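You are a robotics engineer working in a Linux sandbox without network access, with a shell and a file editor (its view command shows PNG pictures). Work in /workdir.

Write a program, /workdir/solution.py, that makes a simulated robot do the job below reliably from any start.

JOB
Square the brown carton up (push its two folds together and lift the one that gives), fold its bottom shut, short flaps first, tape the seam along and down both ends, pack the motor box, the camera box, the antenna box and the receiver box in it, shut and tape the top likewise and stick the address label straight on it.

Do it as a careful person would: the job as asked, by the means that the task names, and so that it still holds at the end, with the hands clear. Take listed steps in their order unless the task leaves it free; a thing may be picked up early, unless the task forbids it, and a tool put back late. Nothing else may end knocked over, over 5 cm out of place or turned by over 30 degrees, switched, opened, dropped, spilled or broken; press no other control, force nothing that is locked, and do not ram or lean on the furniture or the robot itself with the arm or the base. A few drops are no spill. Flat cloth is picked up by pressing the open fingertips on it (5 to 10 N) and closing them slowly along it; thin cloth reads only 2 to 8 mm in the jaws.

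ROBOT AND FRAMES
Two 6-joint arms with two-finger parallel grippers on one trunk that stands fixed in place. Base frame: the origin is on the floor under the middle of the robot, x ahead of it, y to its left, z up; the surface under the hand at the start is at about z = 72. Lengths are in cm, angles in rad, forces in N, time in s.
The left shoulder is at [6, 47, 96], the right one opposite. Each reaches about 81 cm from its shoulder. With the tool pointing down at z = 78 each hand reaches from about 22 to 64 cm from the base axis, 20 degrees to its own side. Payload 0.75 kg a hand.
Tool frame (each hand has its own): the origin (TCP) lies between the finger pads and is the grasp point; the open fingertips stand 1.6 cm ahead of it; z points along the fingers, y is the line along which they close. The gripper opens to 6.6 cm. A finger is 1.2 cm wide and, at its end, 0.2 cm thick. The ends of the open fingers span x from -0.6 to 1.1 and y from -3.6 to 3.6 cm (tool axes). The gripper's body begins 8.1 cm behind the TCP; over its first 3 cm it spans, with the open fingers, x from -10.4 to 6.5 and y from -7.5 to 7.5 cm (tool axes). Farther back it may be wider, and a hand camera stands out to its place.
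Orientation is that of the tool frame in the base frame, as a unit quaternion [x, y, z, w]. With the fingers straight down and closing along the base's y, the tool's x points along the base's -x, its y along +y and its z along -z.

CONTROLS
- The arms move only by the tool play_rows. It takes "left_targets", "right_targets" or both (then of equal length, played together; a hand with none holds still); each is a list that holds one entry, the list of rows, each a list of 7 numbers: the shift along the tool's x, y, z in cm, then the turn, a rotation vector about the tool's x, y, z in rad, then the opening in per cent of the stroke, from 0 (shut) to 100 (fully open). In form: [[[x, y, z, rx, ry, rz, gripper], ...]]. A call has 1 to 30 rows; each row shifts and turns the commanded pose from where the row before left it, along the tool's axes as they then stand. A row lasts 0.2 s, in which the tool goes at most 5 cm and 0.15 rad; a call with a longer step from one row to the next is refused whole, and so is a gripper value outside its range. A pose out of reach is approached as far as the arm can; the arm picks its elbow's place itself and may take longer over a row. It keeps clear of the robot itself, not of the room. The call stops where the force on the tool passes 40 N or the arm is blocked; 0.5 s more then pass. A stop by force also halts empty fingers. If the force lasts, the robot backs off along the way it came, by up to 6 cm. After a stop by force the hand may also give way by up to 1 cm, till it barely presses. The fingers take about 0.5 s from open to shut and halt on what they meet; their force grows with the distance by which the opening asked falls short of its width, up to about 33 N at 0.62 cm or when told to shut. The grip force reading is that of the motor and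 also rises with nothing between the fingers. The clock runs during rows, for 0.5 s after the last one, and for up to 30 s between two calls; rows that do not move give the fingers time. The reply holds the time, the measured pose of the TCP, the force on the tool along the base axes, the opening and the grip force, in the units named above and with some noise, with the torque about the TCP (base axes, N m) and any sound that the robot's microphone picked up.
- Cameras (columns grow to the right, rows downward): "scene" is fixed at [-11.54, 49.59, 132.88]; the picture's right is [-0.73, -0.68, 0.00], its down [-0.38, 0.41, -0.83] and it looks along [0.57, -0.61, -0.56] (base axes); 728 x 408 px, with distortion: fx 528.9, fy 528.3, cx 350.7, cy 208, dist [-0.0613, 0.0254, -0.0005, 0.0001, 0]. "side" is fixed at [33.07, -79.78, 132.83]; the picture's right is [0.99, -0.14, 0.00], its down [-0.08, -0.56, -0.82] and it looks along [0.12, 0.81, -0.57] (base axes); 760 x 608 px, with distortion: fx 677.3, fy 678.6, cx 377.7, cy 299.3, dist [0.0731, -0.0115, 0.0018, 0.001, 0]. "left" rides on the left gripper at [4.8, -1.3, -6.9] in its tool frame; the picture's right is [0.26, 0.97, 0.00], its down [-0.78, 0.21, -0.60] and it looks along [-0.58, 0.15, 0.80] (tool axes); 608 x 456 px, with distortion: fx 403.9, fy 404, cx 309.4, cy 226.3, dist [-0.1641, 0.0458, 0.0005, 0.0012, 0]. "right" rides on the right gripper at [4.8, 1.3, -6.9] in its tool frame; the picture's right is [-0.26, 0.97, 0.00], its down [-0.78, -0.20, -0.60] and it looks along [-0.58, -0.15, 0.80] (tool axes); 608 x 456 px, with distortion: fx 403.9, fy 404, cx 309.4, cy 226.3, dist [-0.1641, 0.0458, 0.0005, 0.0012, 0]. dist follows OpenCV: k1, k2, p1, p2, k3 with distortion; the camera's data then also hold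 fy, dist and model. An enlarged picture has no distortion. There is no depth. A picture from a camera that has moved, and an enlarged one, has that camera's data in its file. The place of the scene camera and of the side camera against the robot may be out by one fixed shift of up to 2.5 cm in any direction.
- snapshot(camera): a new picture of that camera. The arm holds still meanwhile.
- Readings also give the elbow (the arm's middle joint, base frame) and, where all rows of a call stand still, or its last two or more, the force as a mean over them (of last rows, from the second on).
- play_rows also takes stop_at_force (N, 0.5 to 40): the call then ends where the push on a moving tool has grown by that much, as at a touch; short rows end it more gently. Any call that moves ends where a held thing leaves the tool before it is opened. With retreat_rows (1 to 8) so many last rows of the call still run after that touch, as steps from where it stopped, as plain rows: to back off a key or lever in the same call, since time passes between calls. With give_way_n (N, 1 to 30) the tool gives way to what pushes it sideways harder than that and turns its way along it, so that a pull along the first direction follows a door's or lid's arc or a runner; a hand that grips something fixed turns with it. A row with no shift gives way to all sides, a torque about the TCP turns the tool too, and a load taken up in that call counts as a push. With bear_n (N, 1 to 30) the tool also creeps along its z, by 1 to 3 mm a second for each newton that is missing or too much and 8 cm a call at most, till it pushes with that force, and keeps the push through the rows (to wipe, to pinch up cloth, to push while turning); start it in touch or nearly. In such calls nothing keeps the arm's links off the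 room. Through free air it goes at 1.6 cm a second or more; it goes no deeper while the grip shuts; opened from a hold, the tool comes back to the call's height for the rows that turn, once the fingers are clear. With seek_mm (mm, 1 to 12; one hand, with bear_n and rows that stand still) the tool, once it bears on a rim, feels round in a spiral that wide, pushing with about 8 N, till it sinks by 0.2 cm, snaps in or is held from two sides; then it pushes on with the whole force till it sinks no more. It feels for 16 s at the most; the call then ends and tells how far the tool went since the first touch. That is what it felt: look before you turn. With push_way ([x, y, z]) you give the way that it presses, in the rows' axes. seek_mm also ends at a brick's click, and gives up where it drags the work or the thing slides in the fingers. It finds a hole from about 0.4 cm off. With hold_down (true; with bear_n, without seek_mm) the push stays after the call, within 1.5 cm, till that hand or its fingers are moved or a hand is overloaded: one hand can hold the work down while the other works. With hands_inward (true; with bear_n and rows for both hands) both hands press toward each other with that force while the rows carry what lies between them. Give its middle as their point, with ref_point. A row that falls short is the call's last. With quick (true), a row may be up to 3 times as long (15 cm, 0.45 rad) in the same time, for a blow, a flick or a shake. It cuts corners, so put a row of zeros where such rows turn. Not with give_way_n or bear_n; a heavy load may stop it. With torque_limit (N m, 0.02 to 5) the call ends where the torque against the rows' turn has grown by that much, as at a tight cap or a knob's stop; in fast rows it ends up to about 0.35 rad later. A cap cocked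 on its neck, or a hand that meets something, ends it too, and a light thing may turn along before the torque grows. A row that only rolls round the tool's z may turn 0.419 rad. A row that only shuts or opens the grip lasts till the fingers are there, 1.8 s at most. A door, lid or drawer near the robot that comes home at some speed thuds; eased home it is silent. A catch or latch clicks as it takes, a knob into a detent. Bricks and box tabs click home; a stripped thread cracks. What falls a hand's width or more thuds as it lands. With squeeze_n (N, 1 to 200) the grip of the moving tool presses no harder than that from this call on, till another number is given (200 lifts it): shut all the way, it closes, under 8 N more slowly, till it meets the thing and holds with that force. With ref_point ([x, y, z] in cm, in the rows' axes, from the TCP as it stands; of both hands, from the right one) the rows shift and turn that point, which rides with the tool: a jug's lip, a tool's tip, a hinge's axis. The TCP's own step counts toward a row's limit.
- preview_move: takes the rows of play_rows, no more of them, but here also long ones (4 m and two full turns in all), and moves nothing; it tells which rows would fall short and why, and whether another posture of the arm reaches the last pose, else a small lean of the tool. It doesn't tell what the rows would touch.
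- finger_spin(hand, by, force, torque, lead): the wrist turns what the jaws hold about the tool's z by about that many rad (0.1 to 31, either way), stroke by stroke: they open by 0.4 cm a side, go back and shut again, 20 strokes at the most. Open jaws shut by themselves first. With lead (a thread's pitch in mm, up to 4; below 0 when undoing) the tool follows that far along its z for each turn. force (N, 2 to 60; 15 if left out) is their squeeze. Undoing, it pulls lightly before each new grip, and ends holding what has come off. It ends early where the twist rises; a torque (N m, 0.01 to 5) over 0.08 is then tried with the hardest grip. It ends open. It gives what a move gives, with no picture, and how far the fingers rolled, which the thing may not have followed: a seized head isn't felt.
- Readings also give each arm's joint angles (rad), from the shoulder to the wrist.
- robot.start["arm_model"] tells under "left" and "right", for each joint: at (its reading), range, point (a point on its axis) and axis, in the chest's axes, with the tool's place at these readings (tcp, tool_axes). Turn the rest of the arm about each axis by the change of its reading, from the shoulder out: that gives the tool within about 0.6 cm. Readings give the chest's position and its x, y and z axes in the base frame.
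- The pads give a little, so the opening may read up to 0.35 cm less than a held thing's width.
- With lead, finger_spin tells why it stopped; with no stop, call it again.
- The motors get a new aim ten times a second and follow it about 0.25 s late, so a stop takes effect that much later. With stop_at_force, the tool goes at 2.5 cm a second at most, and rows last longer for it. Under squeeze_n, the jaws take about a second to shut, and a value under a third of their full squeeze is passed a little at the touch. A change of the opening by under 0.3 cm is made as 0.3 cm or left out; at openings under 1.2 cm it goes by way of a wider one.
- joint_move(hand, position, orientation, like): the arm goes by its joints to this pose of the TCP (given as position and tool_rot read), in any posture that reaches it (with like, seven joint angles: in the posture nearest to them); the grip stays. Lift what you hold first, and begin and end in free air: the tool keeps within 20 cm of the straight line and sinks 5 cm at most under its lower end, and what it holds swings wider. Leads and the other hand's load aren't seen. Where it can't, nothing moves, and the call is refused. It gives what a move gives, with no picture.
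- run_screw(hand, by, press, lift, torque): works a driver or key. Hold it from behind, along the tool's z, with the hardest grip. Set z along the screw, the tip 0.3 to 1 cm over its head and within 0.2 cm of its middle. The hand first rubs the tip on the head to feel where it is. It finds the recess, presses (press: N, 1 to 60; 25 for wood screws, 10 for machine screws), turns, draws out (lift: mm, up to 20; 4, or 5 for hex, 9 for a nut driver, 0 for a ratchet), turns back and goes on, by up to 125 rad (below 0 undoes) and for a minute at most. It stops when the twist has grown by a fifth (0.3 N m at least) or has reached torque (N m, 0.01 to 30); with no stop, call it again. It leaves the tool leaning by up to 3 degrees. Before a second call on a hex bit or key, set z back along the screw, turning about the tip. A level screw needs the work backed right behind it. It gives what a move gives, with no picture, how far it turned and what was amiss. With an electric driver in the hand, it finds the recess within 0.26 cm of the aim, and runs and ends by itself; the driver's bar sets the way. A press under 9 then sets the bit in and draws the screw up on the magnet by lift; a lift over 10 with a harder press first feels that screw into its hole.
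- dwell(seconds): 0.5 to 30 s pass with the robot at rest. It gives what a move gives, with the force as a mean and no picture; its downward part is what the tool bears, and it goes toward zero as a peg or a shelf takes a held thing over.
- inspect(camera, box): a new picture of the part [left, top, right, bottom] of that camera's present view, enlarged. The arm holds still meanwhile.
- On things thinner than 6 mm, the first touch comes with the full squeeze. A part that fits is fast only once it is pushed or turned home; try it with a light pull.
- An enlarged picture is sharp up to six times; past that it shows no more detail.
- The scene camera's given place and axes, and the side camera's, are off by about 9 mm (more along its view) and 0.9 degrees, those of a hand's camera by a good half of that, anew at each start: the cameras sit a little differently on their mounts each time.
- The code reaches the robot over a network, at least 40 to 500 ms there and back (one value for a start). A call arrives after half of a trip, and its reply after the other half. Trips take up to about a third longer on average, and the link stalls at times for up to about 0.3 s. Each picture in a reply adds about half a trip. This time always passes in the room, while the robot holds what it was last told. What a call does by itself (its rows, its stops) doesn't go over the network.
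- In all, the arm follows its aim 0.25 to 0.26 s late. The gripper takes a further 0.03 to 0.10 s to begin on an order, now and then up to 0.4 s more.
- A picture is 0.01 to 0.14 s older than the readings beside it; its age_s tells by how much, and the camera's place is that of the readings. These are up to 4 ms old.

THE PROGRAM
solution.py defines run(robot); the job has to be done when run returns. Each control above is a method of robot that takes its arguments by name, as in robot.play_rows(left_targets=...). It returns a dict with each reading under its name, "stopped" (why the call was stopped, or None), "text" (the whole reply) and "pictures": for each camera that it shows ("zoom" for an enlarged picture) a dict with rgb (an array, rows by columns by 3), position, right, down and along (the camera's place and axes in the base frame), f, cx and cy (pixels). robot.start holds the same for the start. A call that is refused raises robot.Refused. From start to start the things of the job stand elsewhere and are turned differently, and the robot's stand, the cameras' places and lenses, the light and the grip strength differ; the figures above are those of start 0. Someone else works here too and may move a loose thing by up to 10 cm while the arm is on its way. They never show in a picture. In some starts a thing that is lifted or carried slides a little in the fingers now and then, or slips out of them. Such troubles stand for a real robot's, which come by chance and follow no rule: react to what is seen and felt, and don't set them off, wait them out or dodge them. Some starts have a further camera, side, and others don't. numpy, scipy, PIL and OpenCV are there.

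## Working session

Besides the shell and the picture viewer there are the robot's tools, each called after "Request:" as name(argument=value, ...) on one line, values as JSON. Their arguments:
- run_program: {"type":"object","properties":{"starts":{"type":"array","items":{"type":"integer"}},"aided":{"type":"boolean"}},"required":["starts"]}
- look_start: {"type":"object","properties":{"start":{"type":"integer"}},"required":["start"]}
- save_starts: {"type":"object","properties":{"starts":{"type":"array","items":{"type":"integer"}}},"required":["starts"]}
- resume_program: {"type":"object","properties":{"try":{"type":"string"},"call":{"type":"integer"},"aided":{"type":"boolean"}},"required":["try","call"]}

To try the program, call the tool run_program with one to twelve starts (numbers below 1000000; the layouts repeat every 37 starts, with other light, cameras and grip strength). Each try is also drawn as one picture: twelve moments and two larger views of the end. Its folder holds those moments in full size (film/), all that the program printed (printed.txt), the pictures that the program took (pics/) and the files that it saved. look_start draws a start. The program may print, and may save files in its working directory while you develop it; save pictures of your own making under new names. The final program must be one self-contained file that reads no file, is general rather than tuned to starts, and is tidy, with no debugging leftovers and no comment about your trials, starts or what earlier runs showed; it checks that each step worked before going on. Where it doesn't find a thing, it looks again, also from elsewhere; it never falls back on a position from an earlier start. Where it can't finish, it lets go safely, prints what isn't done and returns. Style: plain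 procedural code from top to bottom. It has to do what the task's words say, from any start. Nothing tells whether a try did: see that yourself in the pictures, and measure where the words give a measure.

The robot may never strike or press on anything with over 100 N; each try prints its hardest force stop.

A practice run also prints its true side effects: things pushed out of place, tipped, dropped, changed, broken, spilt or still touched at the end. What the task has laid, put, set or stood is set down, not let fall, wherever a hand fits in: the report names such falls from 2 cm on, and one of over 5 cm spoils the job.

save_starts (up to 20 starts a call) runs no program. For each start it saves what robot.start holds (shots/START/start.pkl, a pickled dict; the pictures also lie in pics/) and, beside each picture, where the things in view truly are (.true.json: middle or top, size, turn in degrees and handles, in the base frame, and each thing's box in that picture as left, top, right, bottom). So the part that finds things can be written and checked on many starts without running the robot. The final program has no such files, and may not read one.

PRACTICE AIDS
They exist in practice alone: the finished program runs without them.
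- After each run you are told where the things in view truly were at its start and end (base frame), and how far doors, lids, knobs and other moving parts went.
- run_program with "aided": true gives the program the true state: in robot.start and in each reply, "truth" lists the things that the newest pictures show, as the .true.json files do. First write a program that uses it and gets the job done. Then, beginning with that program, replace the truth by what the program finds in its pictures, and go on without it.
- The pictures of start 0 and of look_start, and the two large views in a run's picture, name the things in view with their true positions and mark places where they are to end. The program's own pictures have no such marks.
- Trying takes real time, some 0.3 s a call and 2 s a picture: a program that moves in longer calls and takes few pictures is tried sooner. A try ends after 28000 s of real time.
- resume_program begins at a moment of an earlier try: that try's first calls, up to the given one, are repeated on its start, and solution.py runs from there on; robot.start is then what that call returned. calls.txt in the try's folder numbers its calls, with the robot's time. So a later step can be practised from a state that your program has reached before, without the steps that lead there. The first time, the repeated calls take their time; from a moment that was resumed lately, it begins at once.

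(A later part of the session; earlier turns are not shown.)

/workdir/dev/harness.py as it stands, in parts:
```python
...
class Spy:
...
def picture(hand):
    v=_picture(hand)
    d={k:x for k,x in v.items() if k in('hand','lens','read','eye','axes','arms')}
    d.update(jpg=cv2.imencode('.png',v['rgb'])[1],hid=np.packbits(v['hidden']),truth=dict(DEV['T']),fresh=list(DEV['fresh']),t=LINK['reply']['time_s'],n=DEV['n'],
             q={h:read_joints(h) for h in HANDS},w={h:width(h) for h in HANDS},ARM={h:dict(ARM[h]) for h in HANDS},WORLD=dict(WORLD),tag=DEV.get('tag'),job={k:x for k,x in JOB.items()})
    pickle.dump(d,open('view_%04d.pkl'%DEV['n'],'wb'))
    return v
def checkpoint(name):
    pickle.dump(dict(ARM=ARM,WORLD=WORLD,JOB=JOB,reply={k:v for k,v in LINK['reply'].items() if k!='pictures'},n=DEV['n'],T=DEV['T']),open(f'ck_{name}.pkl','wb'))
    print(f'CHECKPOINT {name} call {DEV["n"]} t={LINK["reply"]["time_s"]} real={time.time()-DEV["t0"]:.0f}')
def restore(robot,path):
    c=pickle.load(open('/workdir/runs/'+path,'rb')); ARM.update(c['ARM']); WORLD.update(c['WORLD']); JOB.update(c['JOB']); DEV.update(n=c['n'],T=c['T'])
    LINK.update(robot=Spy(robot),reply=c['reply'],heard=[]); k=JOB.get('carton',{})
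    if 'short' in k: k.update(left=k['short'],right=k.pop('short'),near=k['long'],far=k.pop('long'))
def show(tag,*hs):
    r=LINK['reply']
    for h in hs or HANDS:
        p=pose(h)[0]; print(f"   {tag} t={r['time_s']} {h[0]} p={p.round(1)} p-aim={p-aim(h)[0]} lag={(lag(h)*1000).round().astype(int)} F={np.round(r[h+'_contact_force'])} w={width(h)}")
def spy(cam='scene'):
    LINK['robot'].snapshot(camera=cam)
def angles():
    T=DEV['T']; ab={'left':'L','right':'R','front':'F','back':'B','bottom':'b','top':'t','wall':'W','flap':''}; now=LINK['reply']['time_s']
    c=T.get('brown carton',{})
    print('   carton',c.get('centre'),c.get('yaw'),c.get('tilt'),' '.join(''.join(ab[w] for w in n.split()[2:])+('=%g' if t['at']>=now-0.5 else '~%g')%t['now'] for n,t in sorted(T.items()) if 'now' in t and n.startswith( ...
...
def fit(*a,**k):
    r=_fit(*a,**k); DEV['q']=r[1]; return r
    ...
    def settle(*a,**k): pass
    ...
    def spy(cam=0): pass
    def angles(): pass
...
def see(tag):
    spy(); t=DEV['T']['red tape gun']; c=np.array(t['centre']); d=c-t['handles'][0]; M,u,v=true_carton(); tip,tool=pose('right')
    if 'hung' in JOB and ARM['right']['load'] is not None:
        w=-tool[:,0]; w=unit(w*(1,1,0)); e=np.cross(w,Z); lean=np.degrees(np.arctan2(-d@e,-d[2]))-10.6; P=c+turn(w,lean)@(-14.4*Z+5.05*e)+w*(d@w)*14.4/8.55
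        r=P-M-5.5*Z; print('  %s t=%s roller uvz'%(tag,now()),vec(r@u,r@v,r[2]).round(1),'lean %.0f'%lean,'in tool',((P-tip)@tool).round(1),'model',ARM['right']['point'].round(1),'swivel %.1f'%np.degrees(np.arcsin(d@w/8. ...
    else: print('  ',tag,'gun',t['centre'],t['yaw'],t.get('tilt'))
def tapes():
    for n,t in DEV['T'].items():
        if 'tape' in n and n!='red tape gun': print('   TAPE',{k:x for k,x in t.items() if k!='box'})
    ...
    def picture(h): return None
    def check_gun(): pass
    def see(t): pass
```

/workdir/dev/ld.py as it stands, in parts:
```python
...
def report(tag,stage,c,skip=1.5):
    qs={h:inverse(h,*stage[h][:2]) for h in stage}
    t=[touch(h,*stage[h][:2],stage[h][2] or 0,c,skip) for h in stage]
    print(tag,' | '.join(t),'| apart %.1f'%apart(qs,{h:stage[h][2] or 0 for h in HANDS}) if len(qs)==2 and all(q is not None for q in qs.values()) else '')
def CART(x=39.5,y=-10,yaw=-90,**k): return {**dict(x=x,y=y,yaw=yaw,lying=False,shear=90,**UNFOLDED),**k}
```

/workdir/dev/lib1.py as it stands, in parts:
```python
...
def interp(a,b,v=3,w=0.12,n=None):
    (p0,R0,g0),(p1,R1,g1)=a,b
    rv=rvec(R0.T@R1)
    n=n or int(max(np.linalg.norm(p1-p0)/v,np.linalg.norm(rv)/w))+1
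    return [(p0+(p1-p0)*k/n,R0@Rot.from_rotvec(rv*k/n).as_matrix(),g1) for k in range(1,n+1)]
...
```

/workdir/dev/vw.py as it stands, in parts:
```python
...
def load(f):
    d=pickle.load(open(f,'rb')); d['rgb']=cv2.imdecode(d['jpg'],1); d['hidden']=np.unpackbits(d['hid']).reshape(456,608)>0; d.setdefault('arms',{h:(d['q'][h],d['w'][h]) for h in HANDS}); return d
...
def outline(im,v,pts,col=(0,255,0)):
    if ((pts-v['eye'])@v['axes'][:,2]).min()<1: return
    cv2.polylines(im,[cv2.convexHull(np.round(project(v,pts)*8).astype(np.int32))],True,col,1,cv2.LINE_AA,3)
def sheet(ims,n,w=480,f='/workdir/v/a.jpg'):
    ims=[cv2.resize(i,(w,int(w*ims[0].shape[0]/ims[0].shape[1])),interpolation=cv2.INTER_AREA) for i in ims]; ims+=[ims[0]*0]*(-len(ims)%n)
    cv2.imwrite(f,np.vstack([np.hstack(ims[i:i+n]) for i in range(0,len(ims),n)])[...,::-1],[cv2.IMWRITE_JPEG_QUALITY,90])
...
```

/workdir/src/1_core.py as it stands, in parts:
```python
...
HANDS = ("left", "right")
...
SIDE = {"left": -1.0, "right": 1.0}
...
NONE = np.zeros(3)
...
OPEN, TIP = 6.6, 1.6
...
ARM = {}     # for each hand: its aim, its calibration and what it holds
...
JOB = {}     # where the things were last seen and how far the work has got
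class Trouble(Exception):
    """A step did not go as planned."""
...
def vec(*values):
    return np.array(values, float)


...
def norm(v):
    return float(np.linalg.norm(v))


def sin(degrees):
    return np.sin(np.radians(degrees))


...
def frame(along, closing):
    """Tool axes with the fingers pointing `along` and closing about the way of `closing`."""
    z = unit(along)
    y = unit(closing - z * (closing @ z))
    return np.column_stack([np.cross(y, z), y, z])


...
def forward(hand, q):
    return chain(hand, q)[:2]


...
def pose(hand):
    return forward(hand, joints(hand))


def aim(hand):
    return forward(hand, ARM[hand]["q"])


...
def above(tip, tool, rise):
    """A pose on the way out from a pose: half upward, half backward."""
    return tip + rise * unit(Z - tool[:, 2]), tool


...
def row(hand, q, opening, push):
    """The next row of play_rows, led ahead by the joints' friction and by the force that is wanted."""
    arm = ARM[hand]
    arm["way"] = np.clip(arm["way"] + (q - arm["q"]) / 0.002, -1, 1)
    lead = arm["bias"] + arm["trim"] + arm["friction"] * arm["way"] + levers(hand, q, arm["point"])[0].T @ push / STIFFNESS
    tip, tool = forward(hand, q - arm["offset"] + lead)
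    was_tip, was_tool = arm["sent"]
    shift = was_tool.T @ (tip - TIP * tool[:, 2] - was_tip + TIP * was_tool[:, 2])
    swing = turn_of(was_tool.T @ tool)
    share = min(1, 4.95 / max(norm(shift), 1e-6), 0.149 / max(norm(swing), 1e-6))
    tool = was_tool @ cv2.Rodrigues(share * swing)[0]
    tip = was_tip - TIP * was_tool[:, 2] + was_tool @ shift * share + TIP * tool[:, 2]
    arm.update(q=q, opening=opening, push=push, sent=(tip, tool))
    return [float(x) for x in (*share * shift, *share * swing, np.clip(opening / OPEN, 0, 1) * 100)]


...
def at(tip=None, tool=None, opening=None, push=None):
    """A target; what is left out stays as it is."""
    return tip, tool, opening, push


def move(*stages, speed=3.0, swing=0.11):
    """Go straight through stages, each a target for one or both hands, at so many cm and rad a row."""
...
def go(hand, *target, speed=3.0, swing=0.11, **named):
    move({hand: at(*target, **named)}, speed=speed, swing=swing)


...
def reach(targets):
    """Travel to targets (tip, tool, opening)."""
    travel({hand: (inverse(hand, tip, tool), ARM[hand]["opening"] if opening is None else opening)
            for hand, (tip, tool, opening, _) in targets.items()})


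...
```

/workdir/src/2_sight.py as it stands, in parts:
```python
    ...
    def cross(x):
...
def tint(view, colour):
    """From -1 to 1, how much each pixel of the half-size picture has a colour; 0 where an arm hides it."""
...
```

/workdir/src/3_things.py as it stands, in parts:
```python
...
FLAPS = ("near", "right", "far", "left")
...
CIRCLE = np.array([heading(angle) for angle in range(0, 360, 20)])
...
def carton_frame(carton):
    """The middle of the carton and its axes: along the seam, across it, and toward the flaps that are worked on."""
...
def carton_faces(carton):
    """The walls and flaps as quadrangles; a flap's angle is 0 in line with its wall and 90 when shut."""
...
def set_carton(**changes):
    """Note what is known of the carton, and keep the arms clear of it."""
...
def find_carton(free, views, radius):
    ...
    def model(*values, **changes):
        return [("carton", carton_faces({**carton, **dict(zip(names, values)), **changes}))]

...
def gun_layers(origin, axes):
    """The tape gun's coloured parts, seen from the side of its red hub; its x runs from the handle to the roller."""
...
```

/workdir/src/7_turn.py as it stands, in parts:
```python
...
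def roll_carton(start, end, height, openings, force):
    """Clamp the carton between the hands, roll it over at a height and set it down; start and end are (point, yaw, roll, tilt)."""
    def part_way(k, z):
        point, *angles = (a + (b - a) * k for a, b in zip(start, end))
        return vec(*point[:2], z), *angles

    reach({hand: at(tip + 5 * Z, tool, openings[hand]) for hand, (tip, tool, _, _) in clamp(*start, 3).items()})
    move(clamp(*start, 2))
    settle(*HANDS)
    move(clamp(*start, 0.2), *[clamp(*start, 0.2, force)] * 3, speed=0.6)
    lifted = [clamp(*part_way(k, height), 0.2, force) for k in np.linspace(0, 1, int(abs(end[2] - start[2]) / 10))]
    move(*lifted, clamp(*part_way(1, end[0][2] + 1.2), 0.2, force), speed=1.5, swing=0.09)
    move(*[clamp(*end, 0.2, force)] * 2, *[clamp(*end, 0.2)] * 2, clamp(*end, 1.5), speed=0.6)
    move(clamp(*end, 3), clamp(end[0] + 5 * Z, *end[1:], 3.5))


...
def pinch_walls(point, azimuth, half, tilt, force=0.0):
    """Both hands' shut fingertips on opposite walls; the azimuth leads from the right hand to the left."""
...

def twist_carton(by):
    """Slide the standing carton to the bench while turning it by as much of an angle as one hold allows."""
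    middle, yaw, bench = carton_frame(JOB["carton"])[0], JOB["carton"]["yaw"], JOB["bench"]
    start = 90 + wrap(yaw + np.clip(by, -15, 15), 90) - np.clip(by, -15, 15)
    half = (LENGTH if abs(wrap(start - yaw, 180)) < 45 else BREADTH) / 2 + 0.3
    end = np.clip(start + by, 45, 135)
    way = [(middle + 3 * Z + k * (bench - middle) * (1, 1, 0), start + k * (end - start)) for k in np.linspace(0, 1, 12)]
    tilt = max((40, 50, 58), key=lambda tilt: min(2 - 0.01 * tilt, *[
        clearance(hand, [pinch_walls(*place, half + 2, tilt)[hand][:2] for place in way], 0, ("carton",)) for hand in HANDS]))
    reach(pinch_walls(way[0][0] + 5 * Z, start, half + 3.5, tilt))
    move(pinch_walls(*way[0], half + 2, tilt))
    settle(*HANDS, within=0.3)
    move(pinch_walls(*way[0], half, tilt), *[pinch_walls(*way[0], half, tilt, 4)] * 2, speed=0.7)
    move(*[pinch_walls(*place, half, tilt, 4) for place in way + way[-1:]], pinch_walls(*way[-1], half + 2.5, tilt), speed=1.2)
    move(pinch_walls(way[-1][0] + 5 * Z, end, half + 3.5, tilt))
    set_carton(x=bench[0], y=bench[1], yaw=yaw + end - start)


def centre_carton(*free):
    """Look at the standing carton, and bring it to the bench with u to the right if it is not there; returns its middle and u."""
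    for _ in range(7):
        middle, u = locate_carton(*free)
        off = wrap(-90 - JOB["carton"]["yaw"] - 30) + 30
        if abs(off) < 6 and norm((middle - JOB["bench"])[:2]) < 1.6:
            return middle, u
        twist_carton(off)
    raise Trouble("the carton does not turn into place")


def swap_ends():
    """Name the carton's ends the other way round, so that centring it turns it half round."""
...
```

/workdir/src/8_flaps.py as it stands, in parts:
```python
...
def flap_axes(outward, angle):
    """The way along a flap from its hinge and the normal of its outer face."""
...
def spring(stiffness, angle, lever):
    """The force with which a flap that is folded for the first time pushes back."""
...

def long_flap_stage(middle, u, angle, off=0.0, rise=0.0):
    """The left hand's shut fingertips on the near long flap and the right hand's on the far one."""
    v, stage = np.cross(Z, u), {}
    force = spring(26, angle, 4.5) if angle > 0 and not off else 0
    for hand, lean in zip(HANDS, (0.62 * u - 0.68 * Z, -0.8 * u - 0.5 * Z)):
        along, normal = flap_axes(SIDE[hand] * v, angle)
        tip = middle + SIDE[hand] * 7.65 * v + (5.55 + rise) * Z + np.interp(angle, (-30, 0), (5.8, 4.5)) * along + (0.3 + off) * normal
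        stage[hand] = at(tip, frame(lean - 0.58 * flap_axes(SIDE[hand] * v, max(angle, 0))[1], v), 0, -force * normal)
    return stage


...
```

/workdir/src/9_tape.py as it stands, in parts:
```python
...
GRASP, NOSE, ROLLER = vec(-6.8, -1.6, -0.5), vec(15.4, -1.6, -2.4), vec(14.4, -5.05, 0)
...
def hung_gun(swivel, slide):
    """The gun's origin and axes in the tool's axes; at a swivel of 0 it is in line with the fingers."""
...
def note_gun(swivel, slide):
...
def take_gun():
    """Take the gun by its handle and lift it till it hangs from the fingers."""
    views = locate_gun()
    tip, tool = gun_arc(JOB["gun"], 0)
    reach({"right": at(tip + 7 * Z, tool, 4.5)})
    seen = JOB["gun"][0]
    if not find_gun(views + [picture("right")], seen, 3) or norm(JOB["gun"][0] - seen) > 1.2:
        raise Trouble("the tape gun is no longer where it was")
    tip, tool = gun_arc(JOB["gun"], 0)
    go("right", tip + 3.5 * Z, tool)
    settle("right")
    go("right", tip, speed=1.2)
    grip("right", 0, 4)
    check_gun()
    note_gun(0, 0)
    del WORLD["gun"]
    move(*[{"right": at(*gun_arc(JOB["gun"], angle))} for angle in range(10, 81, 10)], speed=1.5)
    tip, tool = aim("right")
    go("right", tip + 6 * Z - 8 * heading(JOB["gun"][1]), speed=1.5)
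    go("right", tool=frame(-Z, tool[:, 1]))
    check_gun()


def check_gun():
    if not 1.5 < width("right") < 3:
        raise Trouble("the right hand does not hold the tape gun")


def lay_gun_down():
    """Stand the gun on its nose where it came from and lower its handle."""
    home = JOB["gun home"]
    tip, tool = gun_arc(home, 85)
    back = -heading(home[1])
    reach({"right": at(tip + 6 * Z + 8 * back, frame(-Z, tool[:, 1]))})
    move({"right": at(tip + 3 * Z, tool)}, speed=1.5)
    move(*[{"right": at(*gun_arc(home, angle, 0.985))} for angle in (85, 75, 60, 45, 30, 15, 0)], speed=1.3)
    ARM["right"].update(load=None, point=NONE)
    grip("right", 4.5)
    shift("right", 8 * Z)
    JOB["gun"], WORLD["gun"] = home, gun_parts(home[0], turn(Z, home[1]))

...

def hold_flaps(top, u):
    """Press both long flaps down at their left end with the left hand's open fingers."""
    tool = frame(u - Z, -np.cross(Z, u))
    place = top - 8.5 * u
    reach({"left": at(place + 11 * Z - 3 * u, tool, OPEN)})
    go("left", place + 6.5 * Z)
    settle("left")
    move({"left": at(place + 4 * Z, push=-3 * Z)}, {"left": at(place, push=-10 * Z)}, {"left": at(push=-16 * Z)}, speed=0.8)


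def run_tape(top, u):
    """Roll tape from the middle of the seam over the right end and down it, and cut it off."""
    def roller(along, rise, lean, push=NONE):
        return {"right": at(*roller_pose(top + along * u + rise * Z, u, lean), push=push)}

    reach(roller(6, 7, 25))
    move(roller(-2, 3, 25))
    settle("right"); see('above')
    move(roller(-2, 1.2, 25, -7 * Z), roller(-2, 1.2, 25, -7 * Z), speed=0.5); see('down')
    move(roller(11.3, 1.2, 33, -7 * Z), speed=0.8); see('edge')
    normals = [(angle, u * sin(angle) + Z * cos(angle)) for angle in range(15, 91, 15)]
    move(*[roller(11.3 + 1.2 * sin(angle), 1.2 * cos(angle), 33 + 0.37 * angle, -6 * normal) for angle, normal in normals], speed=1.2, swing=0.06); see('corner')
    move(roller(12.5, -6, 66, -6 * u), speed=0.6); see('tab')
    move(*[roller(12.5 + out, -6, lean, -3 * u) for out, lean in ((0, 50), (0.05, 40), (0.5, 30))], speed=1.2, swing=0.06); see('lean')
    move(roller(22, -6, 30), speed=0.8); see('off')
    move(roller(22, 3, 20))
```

```bash
cd /workdir && python3 - <<'E'
p='src/3_things.py'; s=open(p).read()
s=s.replace('''        return [("carton", carton_faces({**carton, **dict(zip(names, values)), **changes}))]''',
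'''        faces = carton_faces({**carton, **dict(zip(names, values)), **changes})
        return [("carton", [*faces, faces[::3].reshape(-1, 3)])]''')
open(p,'w').write(s)
p='src/7_turn.py'; s=open(p).read()
s=s.replace("np.linspace(0, 1, int(abs(end[2] - start[2]) / 10))","np.linspace(0, 1, int(abs(end[2] - start[2]) / 10) + 2)")
s=s.replace("*[pinch_walls(*way[0], half, tilt, 4)] * 2","*[pinch_walls(*way[0], half, tilt, force)] * 2").replace("pinch_walls(*place, half, tilt, 4)","pinch_walls(*place, half, tilt, force)").replace("def twist_carton(by):","def twist_carton(by, force):")
s=s.replace('''        if abs(off) < 6 and norm((middle - JOB["bench"])[:2]) < 1.6:
            return middle, u
        twist_carton(off)
''','''        bench, force = JOB["bench"], 9 if JOB["carton"]["under"] else 5
        if abs(off) < 7 and norm((middle - bench)[:2]) < 1.8:
            return middle, u
        if abs(off) > 14:
            twist_carton(off, force)
        else:
            hold = middle + 3.5 * Z
            roll_carton((hold, JOB["carton"]["yaw"], 0, 10), (vec(*bench[:2], hold[2]), -90, 0, 10), hold[2] + 1.5, dict(left=0, right=0), force)
            set_carton(x=bench[0], y=bench[1], yaw=-90)
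''')
open(p,'w').write(s)
p='src/8_flaps.py'; s=open(p).read()
s=s[:s.index('def long_flap_stage')]+'''def long_flap_target(hand, top, u, angle, off=0.0):
    """The left hand's shut fingertips on the near long flap or the right hand's on the far one; `top` is a point of the seam."""
    outward = SIDE[hand] * np.cross(Z, u)
    along, normal = flap_axes(outward, angle)
    tip = top + 7.65 * outward + np.interp(angle, (-30, 0), (5.8, 4.6)) * along + (0.3 + off) * normal
    lean = (0.62 * u - 0.68 * Z if hand == "left" else -0.8 * u - 0.5 * Z) - 0.4 * flap_axes(outward, max(angle, 0))[1]
    force = spring(26, angle, 4.6) if angle > 0 and not off else 0
    return at(tip, frame(lean, np.cross(Z, u)), 0, -force * normal)


def press(hand, tip, tool, opening, force, drop=3.0):
    """Bring fingertips down on a point from above, and leave them bearing on it."""
    reach({hand: at(tip + (drop + 6) * Z, tool, opening)})
    go(hand, tip + drop * Z)
    settle(hand, within=0.3)
    move({hand: at(tip + 0.3 * Z, push=-min(drop, 3) * Z)}, {hand: at(tip, push=-force * Z)}, speed=0.9)


def lift_off(hand, by):
    tip = aim(hand)[0]
    move({hand: at(tip + 0.5 * Z, push=NONE)}, {hand: at(tip + by)}, speed=2)


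def fold_long_flap(hand, top, u, angle):
    """Fold a long flap down from an angle, and leave the fingertips bearing on it."""
    start = min(angle, 25) - 5
    tip, tool, _, _ = long_flap_target(hand, top, u, start, 1.5)
    reach({hand: at(*above(tip + 2 * Z, tool, 4), 0)})
    go(hand, tip)
    settle(hand, within=0.3)
    move(*[{hand: long_flap_target(hand, top, u, angle)} for angle in np.linspace(start, 90, 16)], {hand: at(push=-11 * Z)})


def shut_long_flaps(top, u):
    """Fold each long flap while the other hand holds the carton; in the end the left hand's open fingers hold both down."""
    v, carton = np.cross(Z, u), JOB["carton"]
    if carton["far"] < 15:
        press("right", top + 10.3 * u + 2.8 * v - 0.3 * Z, frame(-Z - 0.25 * u, v), 0, 13)
    else:
        fold_long_flap("right", top + 4 * u, u, carton["far"])
    spy(); angles()
    fold_long_flap("left", top, u, carton["near"]); spy(); angles()
    if carton["far"] < 15:
        lift_off("right", 11 * Z + 3 * u)
        fold_long_flap("right", top + 4 * u, u, carton["far"]); spy(); angles()
    lift_off("left", 8 * Z - 3 * u)
    set_carton(near=45, far=90)
    press("left", top - 8.5 * u - v, frame(u - Z, -v), OPEN, 16, 5.5); spy(); angles()
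    lift_off("right", 8 * Z + 5 * u)
    set_carton(near=90)
    if not -1.3 < (pose("left")[0] - top)[2] < 1.2:
        raise Trouble("the long flaps do not lie flat")


'''
open(p,'w').write(s)
p='src/9_tape.py'; s=open(p).read()
s=s[:s.index('def hold_flaps')]+s[s.index('def run_tape'):]
open(p,'w').write(s)
E
cat > dev/m5.py <<'E'
def main(robot):
    restore(robot,'070_start0/ck_shorts.pkl'); JOB['gun home']=JOB['gun']
    middle,u=centre_carton(*FLAPS); top=middle+5.5*Z
    try: shut_long_flaps(top,u)
    except Trouble as e: print(e)
    spy(); angles(); show('held'); checkpoint('held')
    take_gun(); picture('right'); see('hung'); checkpoint('gun')
    run_tape(top,u); checkpoint('cut')
    lift_off('left',5*Z); spy(); angles()
    lay_gun_down(); see('laid'); checkpoint('laid')
    tapes(); swap_ends(); centre_carton(); checkpoint('turned')
E
dev/mk dev/m5.py && dev/mock.py 0 070_start0/ck_shorts.pkl
```

```text
04:26:07
the long flaps do not lie flat
   held t=319.3 l p=[37.4  0.9 86.5] p-aim=[-0.38  1.48 -3.67] lag=[  4 -40 -25  61   4  -2] F=[-10.  17.  -8.] w=6.6000000000000005
   held t=319.3 r p=[ 42.  -18.   97.9] p-aim=[ 0.03 -0.02 -0.51] lag=[ -5 -10   4  16   2  -8] F=[ 0.  2. -7.] w=0.0
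CHECKPOINT held call 174 t=319.3 real=0
CHECKPOINT gun call 182 t=339.1 real=1
CHECKPOINT cut call 191 t=363.8 real=1
CHECKPOINT laid call 198 t=379.7 real=1
CHECKPOINT turned call 217 t=430.8 real=2
END t 430.8 calls 217 real 2
MOCK OK 59 calls 430.8 s
```

Request:
resume_program(try="070_start0", call=158, aided=true)

```text
start 0: the program ran to its end; ended at 395 s after 70 calls; force stops 0; side effects: ct motor is still touched; ct camera is still touched; ct antenna is still touched; ct receiver is still touched; picture: runs/073_start0/film.png
truly, at the start (base frame, cm): brown carton middle [44.3, -10.8, 72.2], turned -108.0 degrees; motor box middle [37.4, 23.9, 74.0], turned 157.0 degrees; brown carton inside top [40.1, -9.4, 79.8], turned -108.0 degrees; camera box middle [31.3, 6.9, 73.8], turned 117.0 degrees; antenna box middle [46.6, 22.0, 73.4], turned -79.0 degrees; receiver box middle [41.0, 9.2, 73.2], turned 88.0 degrees; address label middle [56.1, 13.2, 79.5], turned -66.0 degrees; label feeder middle [59.6, 14.8, 75.7], turned -66.0 degrees; brown carton left bottom flap middle [37.3, -4.9, 72.8], turned to 0.0 degrees (shut 90.0, open 0.0); brown carton back bottom flap middle [31.3, -22.4, 73.1], turned to 0.0 degrees (shut 90.0, open 0.0); brown carton front bottom flap middle [35.9, -8.1, 72.2], turned to 0.0 degrees (shut 90.0, open 0.0); brown carton back wall middle [39.8, -25.1, 73.1], turned to 178.0 degrees (shut 90.0, open 0.0); brown carton right bottom flap middle [30.6, -25.8, 72.4], turned to -0.0 degrees (shut 90.0, open 0.0); brown carton left wall middle [45.4, -7.5, 72.8], turned to 2.0 degrees (shut 90.0, open 0.0); brown carton right wall middle [38.7, -28.4, 72.4], turned to 2.0 degrees (shut 90.0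, open 0.0); brown carton back top flap middle [48.2, -27.8, 73.1], turned to 0.0 degrees (shut 90.0, open 0.0)
truly, at the end (base frame, cm): brown carton middle [41.6, -3.6, 84.6], turned -125.0 degrees; motor box middle [13.9, 4.6, 85.3], turned 89.0 degrees; brown carton inside top [47.9, -8.0, 89.1], turned -125.0 degrees; camera box middle [14.1, -5.1, 85.1], turned 178.0 degrees; antenna box middle [4.0, 4.7, 84.7], turned 179.0 degrees; receiver box middle [3.9, -4.9, 84.5], turned -1.0 degrees; address label middle [56.1, 13.2, 79.5], turned -66.0 degrees; brown carton front bottom flap middle [41.6, -3.6, 93.5], turned to -0.6 degrees (shut 90.0, open 0.0); brown carton right bottom flap middle [43.6, -14.2, 89.4], turned to 89.0 degrees (shut 90.0, open 0.0); brown carton left bottom flap middle [52.0, -2.1, 89.4], turned to 88.7 degrees (shut 90.0, open 0.0); brown carton right wall middle [41.3, -17.3, 84.6], turned to 88.7 degrees (shut 90.0, open 0.0); brown carton back bottom flap middle [51.9, -11.3, 92.6], turned to 41.1 degrees (shut 90.0, open 0.0); brown carton left wall middle [54.2, 1.0, 84.6], turned to 88.7 degrees (shut 90.0, open 0.0); brown carton back wall middle [54.0, -12.7, 84.6], turned to 91.3 degrees (shut 90.0, open 0.0); brown carton right top flap middle [41.3, -17.3, 76.1], turned to 0.3 degrees (shut 90.0, open 0.0); brown carton front top flap middle [41.6, -3.6, 75.8], turned to 0.3 degrees (shut 90.0, open 0.0)
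truly, parts that move: brown carton left bottom flap turns from 90 (shut) to 0 (open) degrees: 0 at the start, 0 to 89.6 on the way, 88.7 at the end; brown carton back bottom flap turns from 90 (shut) to 0 (open) degrees: 0 at the start, 0 to 84.9 on the way, 41.1 at the end; brown carton front bottom flap turns from 90 (shut) to 0 (open) degrees: 0 at the start, -5 to 13.3 on the way, -0.6 at the end; brown carton back wall turns from 90 (shut) to 0 (open) degrees: 178 at the start, 87.5 to 178 on the way, 91.3 at the end; brown carton right bottom flap turns from 90 (shut) to 0 (open) degrees: -0 at the start, -0 to 110.4 on the way, 89 at the end; brown carton left wall turns from 90 (shut) to 0 (open) degrees: 2 at the start, 2 to 92.5 on the way, 88.7 at the end; brown carton right wall turns from 90 (shut) to 0 (open) degrees: 2 at the start, 2 to 92.5 on the way, 88.7 at the end; brown carton back top flap turns from 90 (shut) to 0 (open) degrees: 0 at the start, 0 to 19.1 on the way, 6.4 at the end
-3.1  2.5] lean 24 in tool [-3.2 -4.  21.6] model [-0.5 -3.4 21.2] swivel 9.3 F [ -7.  -5. -13.] w 2.16 M [46.3 -6.6 84.6] -129 
  down t=354.5 roller uvz [ 4.2 -1.8 -1. ] lean 22 in tool [-3.1 -4.1 21.7] model [-0.5 -3.4 21.2] swivel 8.2 F [14. 10.  5.] w 2.16 M [46.2 -6.4 84.6] -129 
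  edge t=359.5 roller uvz [ 7.7  4.4 -5.8] lean 30 in tool [-2.7 -4.  21.5] model [-0.5 -3.4 21.2] swivel 8.1 F [12.  4.  2.] w 2.16 M [ 43.5 -13.8  89.6] -132 
  corner t=362.7 roller uvz [12.8  1.9  1.1] lean 68 in tool [-2.9 -3.7 21.3] model [-0.5 -3.4 21.2] swivel 9.8 F [ 1.  1. -0.] w 2.16 M [47.5 -8.4 84.6] -126 
  tab t=365.4 roller uvz [13.1  1.7 -5.1] lean 67 in tool [-2.8 -3.7 21.4] model [-0.5 -3.4 21.2] swivel 9.7 F [ 2. -2. -0.] w 2.16 M [47.8 -8.1 84.6] -125 
  lean t=368.6 roller uvz [13.8  1.4 -5.8] lean 32 in tool [-2.9 -4.  21.5] model [-0.5 -3.4 21.2] swivel 8.5 F [-8. -2. -9.] w 2.16 M [47.9 -8.  84.6] -125 
  off t=371.8 roller uvz [22.6  8.1 -6.7] lean 30 in tool [-2.7 -3.9 21.5] model [-0.5 -3.4 21.2] swivel 8.7 F [-3.  1. -8.] w 2.16 M [47.9 -8.  84.6] -125 
CHECKPOINT cut call 216 t=373.4 real=121
   carton [41.6, -3.6, 84.6] -125.0 90 Bb=41.1 Bt~6.4 BW=91.3 Fb=-0.6 Ft~-1.1 Lb~88.7 Lt~1.3 LW~90.7 Rb=89 Rt=0.3 RW=88.7
   laid gun [51.7, -50.1, 74.9] -6.0 0
CHECKPOINT laid call 225 t=390.0 real=140
     394.7 carton  x 47.7 y -7.5 yaw -302.2 err [-0.3  0.2  0.1] yaw 2.8 q=0.92 cpu 0.3
Traceback (most recent call last):
  File "solution.py", line 1677, in run
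    try: main(robot)
         ~~~~^^^^^^^
  File "solution.py", line 1724, in main
    tapes(); swap_ends(); centre_carton(); checkpoint('turned')
                          ~~~~~~~~~~~~~^^
  File "solution.py", line 1403, in centre_carton
    twist_carton(off, force)
    ~~~~~~~~~~~~^^^^^^^^^^^^
  File "solution.py", line 1385, in twist_carton
    reach(pinch_walls(way[0][0] + 5 * Z, start, half + 3.5, tilt))
    ~~~~~^^^^^^^^^^^^^^^^^^^^^^^^^^^^^^^^^^^^^^^^^^^^^^^^^^^^^^^^^
  File "solution.py", line 477, in reach
    travel({hand: (inverse(hand, tip, tool), ARM[hand]["opening"] if opening is None else opening)
    ~~~~~~^^^^^^^^^^^^^^^^^^^^^^^^^^^^^^^^^^^^^^^^^^^^^^^^^^^^^^^^^^^^^^^^^^^^^^^^^^^^^^^^^^^^^^^^
  File "solution.py", line 440, in travel
    raise Trouble("a pose is out of reach")
<run_path>.Trouble: a pose is out of reach
END t 394.7 calls 228 real 145
```

```bash
cd /workdir && head -16 runs/073_start0/printed.txt | cut -c1-220; sed -n '158,200p' runs/073_start0/calls.txt | tr '\n' ';' | sed 's/ s / /g; s/play_rows/p/g'; echo; ls runs/073_start0/pics | grep scene.png | tr '\n' ' '; cat dev/mont.py
```

```text
     275.7 carton  x 39.2 y -9.0 yaw -89.9 N0 R93 F0 L93 err [-0.1  0.2  0.1] yaw 1.1 q=0.91 cpu 1.2
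   carton [31.6, -9.2, 84.6] -91.0 90 Bb=0 Bt=1.7 BW=90.7 Fb=0.1 Ft=-0.2 Lb=89.6 Lt~-0 LW~89.3 Rb=98.9 Rt=-0 RW=89.3
   carton [39.6, -6.0, 85.5] -123.0 91 Bb=0 Bt~1.7 BW=87.5 Fb=12 Ft=-3.4 Lb=89.6 Lt~-0 LW=92.4 Rb=102.9 Rt=-0 RW=92.5
   carton [41.4, -7.4, 84.6] -122.0 90 Bb=82.2 Bt=12.4 BW=92.6 Fb=1.6 Ft=-7.6 Lb=89.5 Lt~-0 LW=87.4 Rb=98.8 Rt=0.3 RW=87.4
   carton [40.8, -7.8, 84.7] -120.0 91 Bb=84.9 Bt~12.1 BW=91.8 Fb=-0.6 Ft=-1.5 Lb=89.5 Lt~-0 LW=88.2 Rb=102.3 Rt=0.3 RW=88.2
the long flaps do not lie flat
   carton [40.7, -8.4, 84.6] -118.0 90 Bb=49.6 Bt~12.1 BW=92.6 Fb=-0.6 Ft=-1.1 Lb=89.5 Lt=1.3 LW=87.4 Rb=91 Rt~0.3 RW=87.4
   held t=324.5 l p=[37.8  0.8 86.9] p-aim=[-0.33  1.28 -3.29] lag=[  4 -38 -16  60  -4  -1] F=[-0. -0.  3.] w=6.61
   held t=324.5 r p=[ 42.8 -19.3  96.8] p-aim=[ 0.53 -1.34 -1.69] lag=[ 27 -21 -17  14   8  11] F=[ 1.  2. -7.] w=0.0
CHECKPOINT held call 185 t=324.5 real=61
     329.1 gun err [0.2 0.9] yaw -0.2 q=0.72 cpu 0.3 
     331.7 gun err [0.2 0.9] yaw 0.7 q=0.48 cpu 0.3 
  hung t=346.2 roller uvz [ 35.   45.2 -11.1] lean -1 in tool [-3.1 -4.4 21.1] model [-0.5 -3.4 21.2] swivel 9.6 F [-18.   2.  -9.] w 2.16 M [33.9 -4.8 84.6] -118 
CHECKPOINT gun call 198 t=346.2 real=86
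  above t=352.8 roller uvz [ 3.4 -3.1  2.5] lean 24 in tool [-3.2 -4.  21.6] model [-0.5 -3.4 21.2] swivel 9.3 F [ -7.  -5. -13.] w 2.16 M [46.3 -6.6 84.6] -129 
  down t=354.5 roller uvz [ 4.2 -1.8 -1. ] lean 22 in tool [-3.1 -4.1 21.7] model [-0.5 -3.4 21.2] swivel 8.2 F [14. 10.  5.] w 2.16 M [46.2 -6.4 84.6] -129 
158 271.4 snapshot;159 275.7 p;160 275.8 snapshot;161 275.9 snapshot;162 283.6 p;163 284.8 p;164 285.6 p;165 287.8 p;166 287.9 snapshot;167 290.5 p;168 291.5 p;169 295.9 p;170 296.0 snapshot;171 298.9 p;172 301.5 p;173 302.5 p;174 303.3 p;175 304.1 p;176 304.9 p;177 309.4 p;178 309.5 snapshot;179 311.9 p;180 317.9 p;181 319.1 p;182 322.0 p;183 322.1 snapshot;184 324.5 p;185 324.6 snapshot;186 329.1 p;187 329.2 snapshot;188 331.7 p;189 331.8 snapshot;190 333.2 p;191 334.0 p;192 335.2 p;193 336.8 p;194 342.4 p;195 344.4 p;196 346.2 p;197 346.3 snapshot;198 346.5 snapshot;199 349.8 p;200 351.1 p;
197_scene.png 206_scene.png 210_scene.png 218_scene.png 223_scene.png 225_scene.png 239_scene.png 244_scene.png 246_scene.png 248_scene.png 250_scene.png 252_scene.png 254_scene.png 256_scene.png 259_scene.png 266_scene.png #!/usr/bin/env python3
import sys,cv2,numpy as np,os
# mont.py out ncols width files...
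out,n,w=sys.argv[1],int(sys.argv[2]),int(sys.argv[3])
ims=[]
for f in sys.argv[4:]:
    im=cv2.imread(f)
    if im is None: continue
    h=int(im.shape[0]*w/im.shape[1]); im=cv2.resize(im,(w,h),interpolation=cv2.INTER_AREA if w<im.shape[1] else cv2.INTER_CUBIC)
    cv2.putText(im,os.path.basename(f)[:-4],(4,14),0,0.45,(0,255,255),1); ims.append(im)
rows=[]
for i in range(0,len(ims),n):
    r=ims[i:i+n]; H=max(a.shape[0] for a in r)
    r=[np.pad(a,((0,H-a.shape[0]),(0,0),(0,0))) for a in r]
    while len(r)<n: r.append(np.zeros_like(r[0]))
    rows.append(np.hstack(r))
cv2.imwrite(out,np.vstack(rows),[cv2.IMWRITE_JPEG_QUALITY,90])
```

```bash
cd /workdir && cat > dev/sc.py <<'E'
#!/usr/bin/env python3
"sc.py RUN [first [count]] : the run's spy pictures, cropped"
import sys,glob,cv2,numpy as np,os
fs=sorted(glob.glob(glob.glob('/workdir/runs/'+sys.argv[1]+'*')[0]+'/pics/*_s*.png'),key=lambda f:int(os.path.basename(f).split('_')[0])); a=[int(x) for x in sys.argv[2:]]+[0,6][len(sys.argv)-2:]
ims=[]
for f in fs[a[0]:][:a[1]]:
    im=cv2.imread(f); im=im[20:380,170:590] if 'scene' in f else cv2.resize(im[60:600,60:690],(420,360)); im=(255*(im/255.)**0.75).astype('u1'); cv2.putText(im,os.path.basename(f)[:-4],(4,14),0,0.5,(0,255,255),1); ims.append(im)
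n=min(len(ims),3 if len(ims)!=4 else 2); ims+=[ims[0]*0]*(-len(ims)%n)
cv2.imwrite('/workdir/v/a.jpg',np.vstack([np.hstack(ims[i:i+n]) for i in range(0,len(ims),n)]),[cv2.IMWRITE_JPEG_QUALITY,88])
E
chmod +x dev/sc.py; dev/sc.py 073 0 3; cd dev; cat > t11.py <<'E'
from ld import *
u=-Y
for under in (0,90):
  for ang in (-5,10,20,45,70,90):
    c=CART(under=under,left=90,right=90,near=ang,far=0); top=carton_frame(c)[0]+5.5*Z
    report((under,ang),{'left':long_flap_target('left',top,u,ang),'right':at(top + 10.3 * u + 2.8 * X - 0.3 * Z, frame(-Z - 0.25 * u, X), 0)},c)
E
python3 t11.py
```

```text
(0, -5) e0.32 q6 0.1 f+/Nf -0.1 lens/Nf 3.3 | e0.92 q6 2.0 f+/Rf 0.9 rail/Ff 2.1 | apart 9.0
(0, 10) e0.40 q6 -0.1 f+/Nf -0.1 lens/Nf 3.8 | e0.92 q6 2.0 f+/Rf 0.9 rail/Ff 2.1 | apart 9.0
(0, 20) e0.47 q6 -0.2 f+/Nf 0.1 lens/Nf 3.9 | e0.92 q6 2.0 f+/Rf 0.9 rail/Ff 2.1 | apart 9.0
(0, 45) e0.61 q6 -0.4 f+/Nf 0.4 lens/Nf 4.3 | e0.92 q6 2.0 f+/Rf 0.9 rail/Ff 2.1 | apart 9.0
(0, 70) e0.49 q6 -0.6 f+/Nf 0.7 lens/Nf 4.6 | e0.92 q6 2.0 f+/Rf 0.9 rail/Ff 2.1 | apart 8.0
(0, 90) e0.37 q6 -0.7 f+/Nf 1.0 rail/Ff 3.2 | e0.92 q6 2.0 f+/Rf 0.9 rail/Ff 2.1 | apart 5.8
(90, -5) e0.16 q6 0.4 f+/Nf -0.1 lens/Nf 3.3 | e0.75 q6 1.9 f+/Rf 0.9 rail/Ff 2.1 | apart 9.0
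(90, 10) e0.22 q6 0.1 f+/Nf -0.1 lens/Nf 3.8 | e0.75 q6 1.9 f+/Rf 0.9 rail/Ff 2.1 | apart 9.0
(90, 20) e0.29 q6 -0.1 f+/Nf 0.1 lens/Nf 3.9 | e0.75 q6 1.9 f+/Rf 0.9 rail/Ff 2.1 | apart 9.0
(90, 45) e0.47 q6 -0.4 f+/Nf 0.4 lens/Nf 4.3 | e0.75 q6 1.9 f+/Rf 0.9 rail/Ff 2.1 | apart 9.0
(90, 70) e0.44 q6 -0.6 f+/Nf 0.7 lens/Nf 4.6 | e0.75 q6 1.9 f+/Rf 0.9 rail/Ff 2.1 | apart 8.0
(90, 90) e0.36 q6 -0.8 f+/Nf 1.0 rail/Ff 3.2 | e0.75 q6 1.9 f+/Rf 0.9 rail/Ff 2.1 | apart 5.8
```

View /workdir/v/a.jpg

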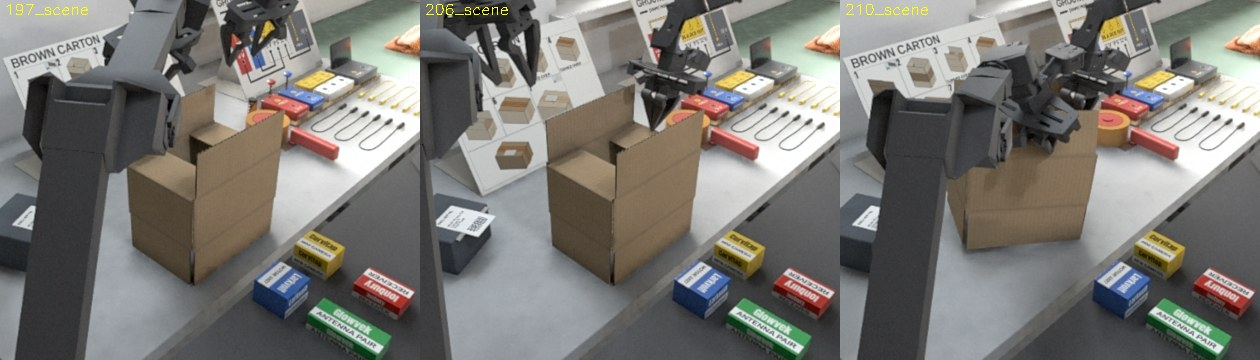

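```bash
cd /workdir/dev && cat > t12.py <<'E'
from vw import *
v=load(sys.argv[1]); ARM.update(v['ARM']); tip,tool=forward('right',v['q']['right']+ARM['right']['offset'])
im=v['rgb'].copy(); im2=im.copy()
o,ax=hung_gun(float(sys.argv[2]),0)
for c,shapes in gun_layers(tip+tool@o,tool@ax):
    for s in shapes: outline(im2,v,s)
outline(im2,v,tip+(o+np.vstack([ROLLER+(0,0,z)+1.2*CIRCLE for z in(-2.5,2.5)])@ax.T)@tool.T,(255,255,0))
sheet([im,im2],2,608)
E
python3 t12.py ../runs/073_start0/view_0197.pkl -9
```

```text
(no output)
```

View /workdir/v/a.jpg

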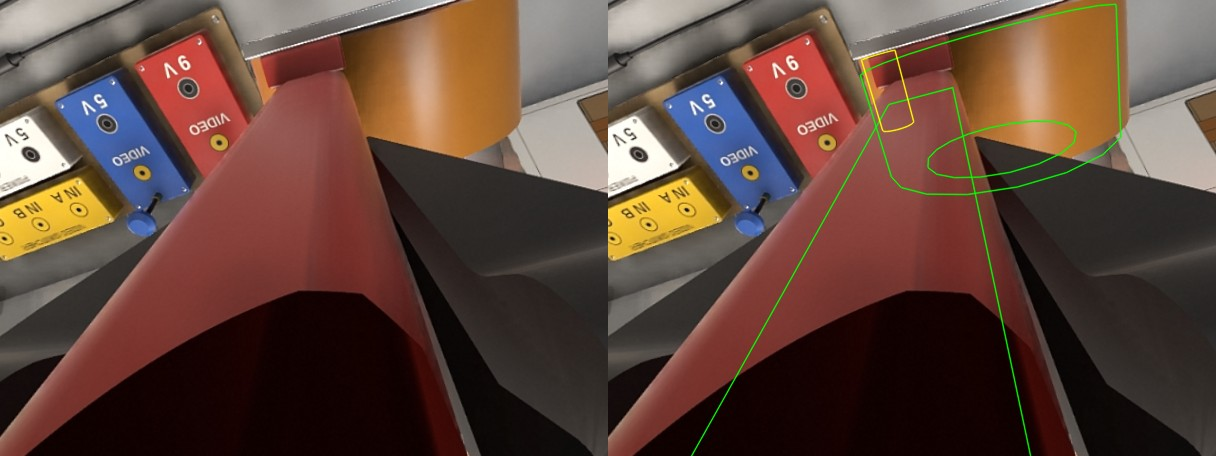

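```bash
cd /workdir && python3 - <<'E'
p='src/8_flaps.py'; s=open(p).read()
s=s[:s.index('def long_flap_target')]+'''def far_flap_target(top, u, angle, off=0.0):
    """The right hand's shut fingertips on the far flap; `top` is a point of the seam."""
    v = np.cross(Z, u)
    along, normal = flap_axes(v, angle)
    tip = top + 7.65 * v + np.interp(angle, (-30, 0), (5.8, 4.8)) * along + (0.3 + off) * normal
    force = spring(26, angle, 4.8) if angle > 0 and not off else 0
    return at(tip, frame(-0.8 * u - 0.5 * Z - 0.3 * flap_axes(v, max(angle, 0))[1], v), 0, -force * normal)


def near_flap_target(top, u, angle, opening, aside=0.0, push=NONE):
    """The left hand astride the near flap; `aside` is how far the middle of the hand stands toward the seam."""
    v = np.cross(Z, u)
    along, _ = flap_axes(-v, angle)
    return at(top - (7.65 - aside) * v + np.interp(angle, (-30, 0, 90), (6, 5, 4.35)) * along, frame(u - Z, -v), opening, push)


def lift_off(hand, by):
    tip = aim(hand)[0]
    move({hand: at(tip + 0.5 * Z, push=NONE)}, {hand: at(tip + by)}, speed=2)


def shut_long_flaps(top, u):
    """Fold each long flap while the other hand holds the carton; in the end the left hand's open fingers hold both down."""
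    v, near, far = np.cross(Z, u), JOB["carton"]["near"], min(JOB["carton"]["far"], 30) - 5
    left, right = top - 8 * u, top - 3 * u
    hold, start = near_flap_target(left, u, near, OPEN), far_flap_target(right, u, far, 1.5)
    reach({"left": at(*above(*hold[:2], 8), OPEN), "right": at(*above(start[0] + 2 * Z, start[1], 4), 0)})
    move({"left": hold, "right": start}, speed=1.5)
    settle(*HANDS, within=0.3)
    move(*[{"left": near_flap_target(left, u, min(near, 0) * k, OPEN * k)} for k in (0.8, 0.6, 0.4, 0.2, 0, 0)])
    spy(); angles(); show('grip')
    move(*[{"right": far_flap_target(right, u, angle)} for angle in np.linspace(far, 90, 16)], {"right": at(push=-9 * Z)})
    spy(); angles(); show('far')
    move(*[{"left": near_flap_target(left, u, 0, OPEN * k, 3 * k)} for k in (0.4, 0.8, 1)])
    move(*[{"left": near_flap_target(left, u, angle, OPEN, 3.1 + 0.2 * sin(angle), -spring(26, angle, 4.6) * flap_axes(-v, angle)[1])}
           for angle in np.linspace(0, 90, 16)], {"left": at(left + 0.2 * Z, push=-15 * Z)})
    spy(); angles(); show('near')
    lift_off("right", 8 * Z + 5 * u)
    set_carton(near=90, far=90)
    if not -1.3 < (pose("left")[0] - top)[2] < 1.2:
        raise Trouble("the long flaps do not lie flat")


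'''
open(p,'w').write(s)
p='src/9_tape.py'; s=open(p).read()
s=s.replace('''    go("right", tool=frame(-Z, tool[:, 1]))
    check_gun()
''','''    go("right", tool=frame(-Z, tool[:, 1]))
    measure_gun()


def measure_gun():
    """See by its roll of tape how the gun hangs between the fingers."""
    check_gun()
    ARM["right"]["load"] = None
    view, (tip, tool) = picture("right"), pose("right")
    view["hidden"] |= cv2.resize(cv2.dilate((tint(view, "red") > 0).astype(np.uint8), np.ones((3, 3), np.uint8)), view["hidden"].shape[::-1]) > 0

    def model(swivel, slide):
        origin, axes = hung_gun(swivel, slide)
        return gun_layers(tip + tool @ origin, tool @ axes)[1:]

    hung, quality = fit([view], model, [(-9, 0), (0, 0)], (3, 0.5))
    print('   hung', hung, quality)
    note_gun(*hung if quality > 0.5 else JOB["hung"])
    if quality <= 0.5:
        raise Trouble("the tape gun does not hang as it should")
''')
open(p,'w').write(s)
E
sed -i "s/^    def check_gun(): pass/    def measure_gun(): note_gun(-9,0)\n    def check_gun(): pass/" dev/harness.py
sed -i "s/take_gun(); picture('right'); see/take_gun(); see/" dev/m5.py
cd dev; cat > t11.py <<'E'
from ld import *
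u=-Y
for under in (0,90):
  for ang in (-35,-5,20,45,70,90):
    c=CART(under=under,left=90,right=90,near=0,far=ang); top=carton_frame(c)[0]+5.5*Z
    report((under,ang),{'left':near_flap_target(top-8*u,u,0,0),'right':far_flap_target(top-3*u,u,ang)},c,4)
  for ang in (-30,0,45,70,90):
    c=CART(under=under,left=90,right=90,near=ang,far=90)
    report((under,ang),{'left':near_flap_target(top-8*u,u,ang,OPEN,3.2*(ang>=0)),'right':far_flap_target(top-3*u,u,90)},c)
E
python3 t11.py; cd ..; dev/mk dev/m5.py && dev/mock.py 0 070_start0/ck_shorts.pkl | grep -v ' p=\['
```

```text
(0, -35) e0.54 q6 2.0 f+/Nf 1.2 rail/Nf 5.8 | e0.37 q6 1.6 f-/Ff 0.3 D405/Ff 0.4 | apart 9.0
(0, -5) e0.54 q6 2.0 f+/Nf 1.2 rail/Nf 5.8 | e0.49 q6 1.6 f-/Ff -0.0 wrist/Ff 0.3 | apart 9.0
(0, 20) e0.54 q6 2.0 f+/Nf 1.2 rail/Nf 5.8 | e0.58 q6 1.6 f-/Ff -0.2 D405/Ff 0.8 | apart 9.0
(0, 45) e0.54 q6 2.0 f+/Nf 1.2 rail/Nf 5.8 | e0.68 q6 1.6 f-/Ff 0.5 D405/Ff 0.8 | apart 9.0
(0, 70) e0.54 q6 2.0 f+/Nf 1.2 rail/Nf 5.8 | e0.75 q6 1.6 f-/Ff 1.3 D405/Ff 1.2 | apart 9.0
(0, 90) e0.54 q6 2.0 f+/Nf 1.2 rail/Nf 5.8 | e0.70 q6 1.6 f+/Ff 2.0 D405/Rf 0.9 | apart 9.0
(0, -30) e0.49 q6 2.0 f+/Nf 2.2 rail/Nf 6.6 | e0.70 q6 1.6 f+/Ff 0.5 D405/Rf 0.9 | apart 9.0
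(0, 0) e0.61 q6 1.9 f+/Nf -0.2 rail/Nf 5.8 | e0.70 q6 1.6 f+/Ff 0.5 D405/Rf 0.9 | apart 6.4
(0, 45) e0.64 q6 1.9 f+/Nf 0.1 rail/Nf 5.8 | e0.70 q6 1.6 f+/Ff 0.5 rail/Nf 0.5 | apart 5.1
(0, 70) e0.63 q6 1.8 f+/Nf 0.2 rail/Nf 6.5 | e0.70 q6 1.6 f+/Ff 0.5 D405/Rf 0.9 | apart 4.4
(0, 90) e0.60 q6 1.8 f-/Ff 0.2 rail/Lf 6.8 | e0.70 q6 1.6 f+/Ff 0.5 D405/Rf 0.9 | apart 4.2
(90, -35) e0.42 q6 1.7 f+/Nf 1.2 rail/Nf 5.8 | e0.28 q6 1.5 f-/Ff 0.3 D405/Ff 0.4 | apart 9.0
(90, -5) e0.42 q6 1.7 f+/Nf 1.2 rail/Nf 5.8 | e0.38 q6 1.4 f-/Ff -0.0 wrist/Ff 0.3 | apart 9.0
(90, 20) e0.42 q6 1.7 f+/Nf 1.2 rail/Nf 5.8 | e0.48 q6 1.4 f-/Ff -0.2 D405/Ff 0.8 | apart 9.0
(90, 45) e0.42 q6 1.7 f+/Nf 1.2 rail/Nf 5.8 | e0.57 q6 1.5 f-/Ff 0.5 D405/Ff 0.8 | apart 9.0
(90, 70) e0.42 q6 1.7 f+/Nf 1.2 rail/Nf 5.8 | e0.63 q6 1.4 f-/Ff 1.3 D405/Ff 1.2 | apart 9.0
(90, 90) e0.42 q6 1.7 f+/Nf 1.2 rail/Nf 5.8 | e0.60 q6 1.3 f+/Ff 2.0 D405/Rf 0.9 | apart 9.0
(90, -30) e0.37 q6 1.7 f+/Nf 2.2 rail/Nf 6.6 | e0.60 q6 1.3 f+/Ff 0.5 D405/Rf 0.9 | apart 9.0
(90, 0) e0.48 q6 1.7 f+/Nf -0.2 rail/Nf 5.8 | e0.60 q6 1.3 f+/Ff 0.5 D405/Rf 0.9 | apart 6.4
(90, 45) e0.52 q6 1.7 f+/Nf 0.1 rail/Nf 5.8 | e0.60 q6 1.3 f+/Ff 0.5 rail/Nf 0.5 | apart 5.1
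(90, 70) e0.52 q6 1.6 f+/Nf 0.2 rail/Nf 6.5 | e0.60 q6 1.3 f+/Ff 0.5 D405/Rf 0.9 | apart 4.4
(90, 90) e0.51 q6 1.6 f+/Lf 0.2 rail/Lf 6.8 | e0.60 q6 1.3 f+/Ff 0.5 D405/Rf 0.9 | apart 4.2
04:32:33
the long flaps do not lie flat
CHECKPOINT held call 166 t=298.3 real=1
CHECKPOINT gun call 174 t=319.7 real=1
CHECKPOINT cut call 183 t=344.4 real=1
CHECKPOINT laid call 190 t=360.3 real=1
CHECKPOINT turned call 209 t=411.4 real=4
END t 411.4 calls 209 real 4
MOCK OK 51 calls 411.4 s
```

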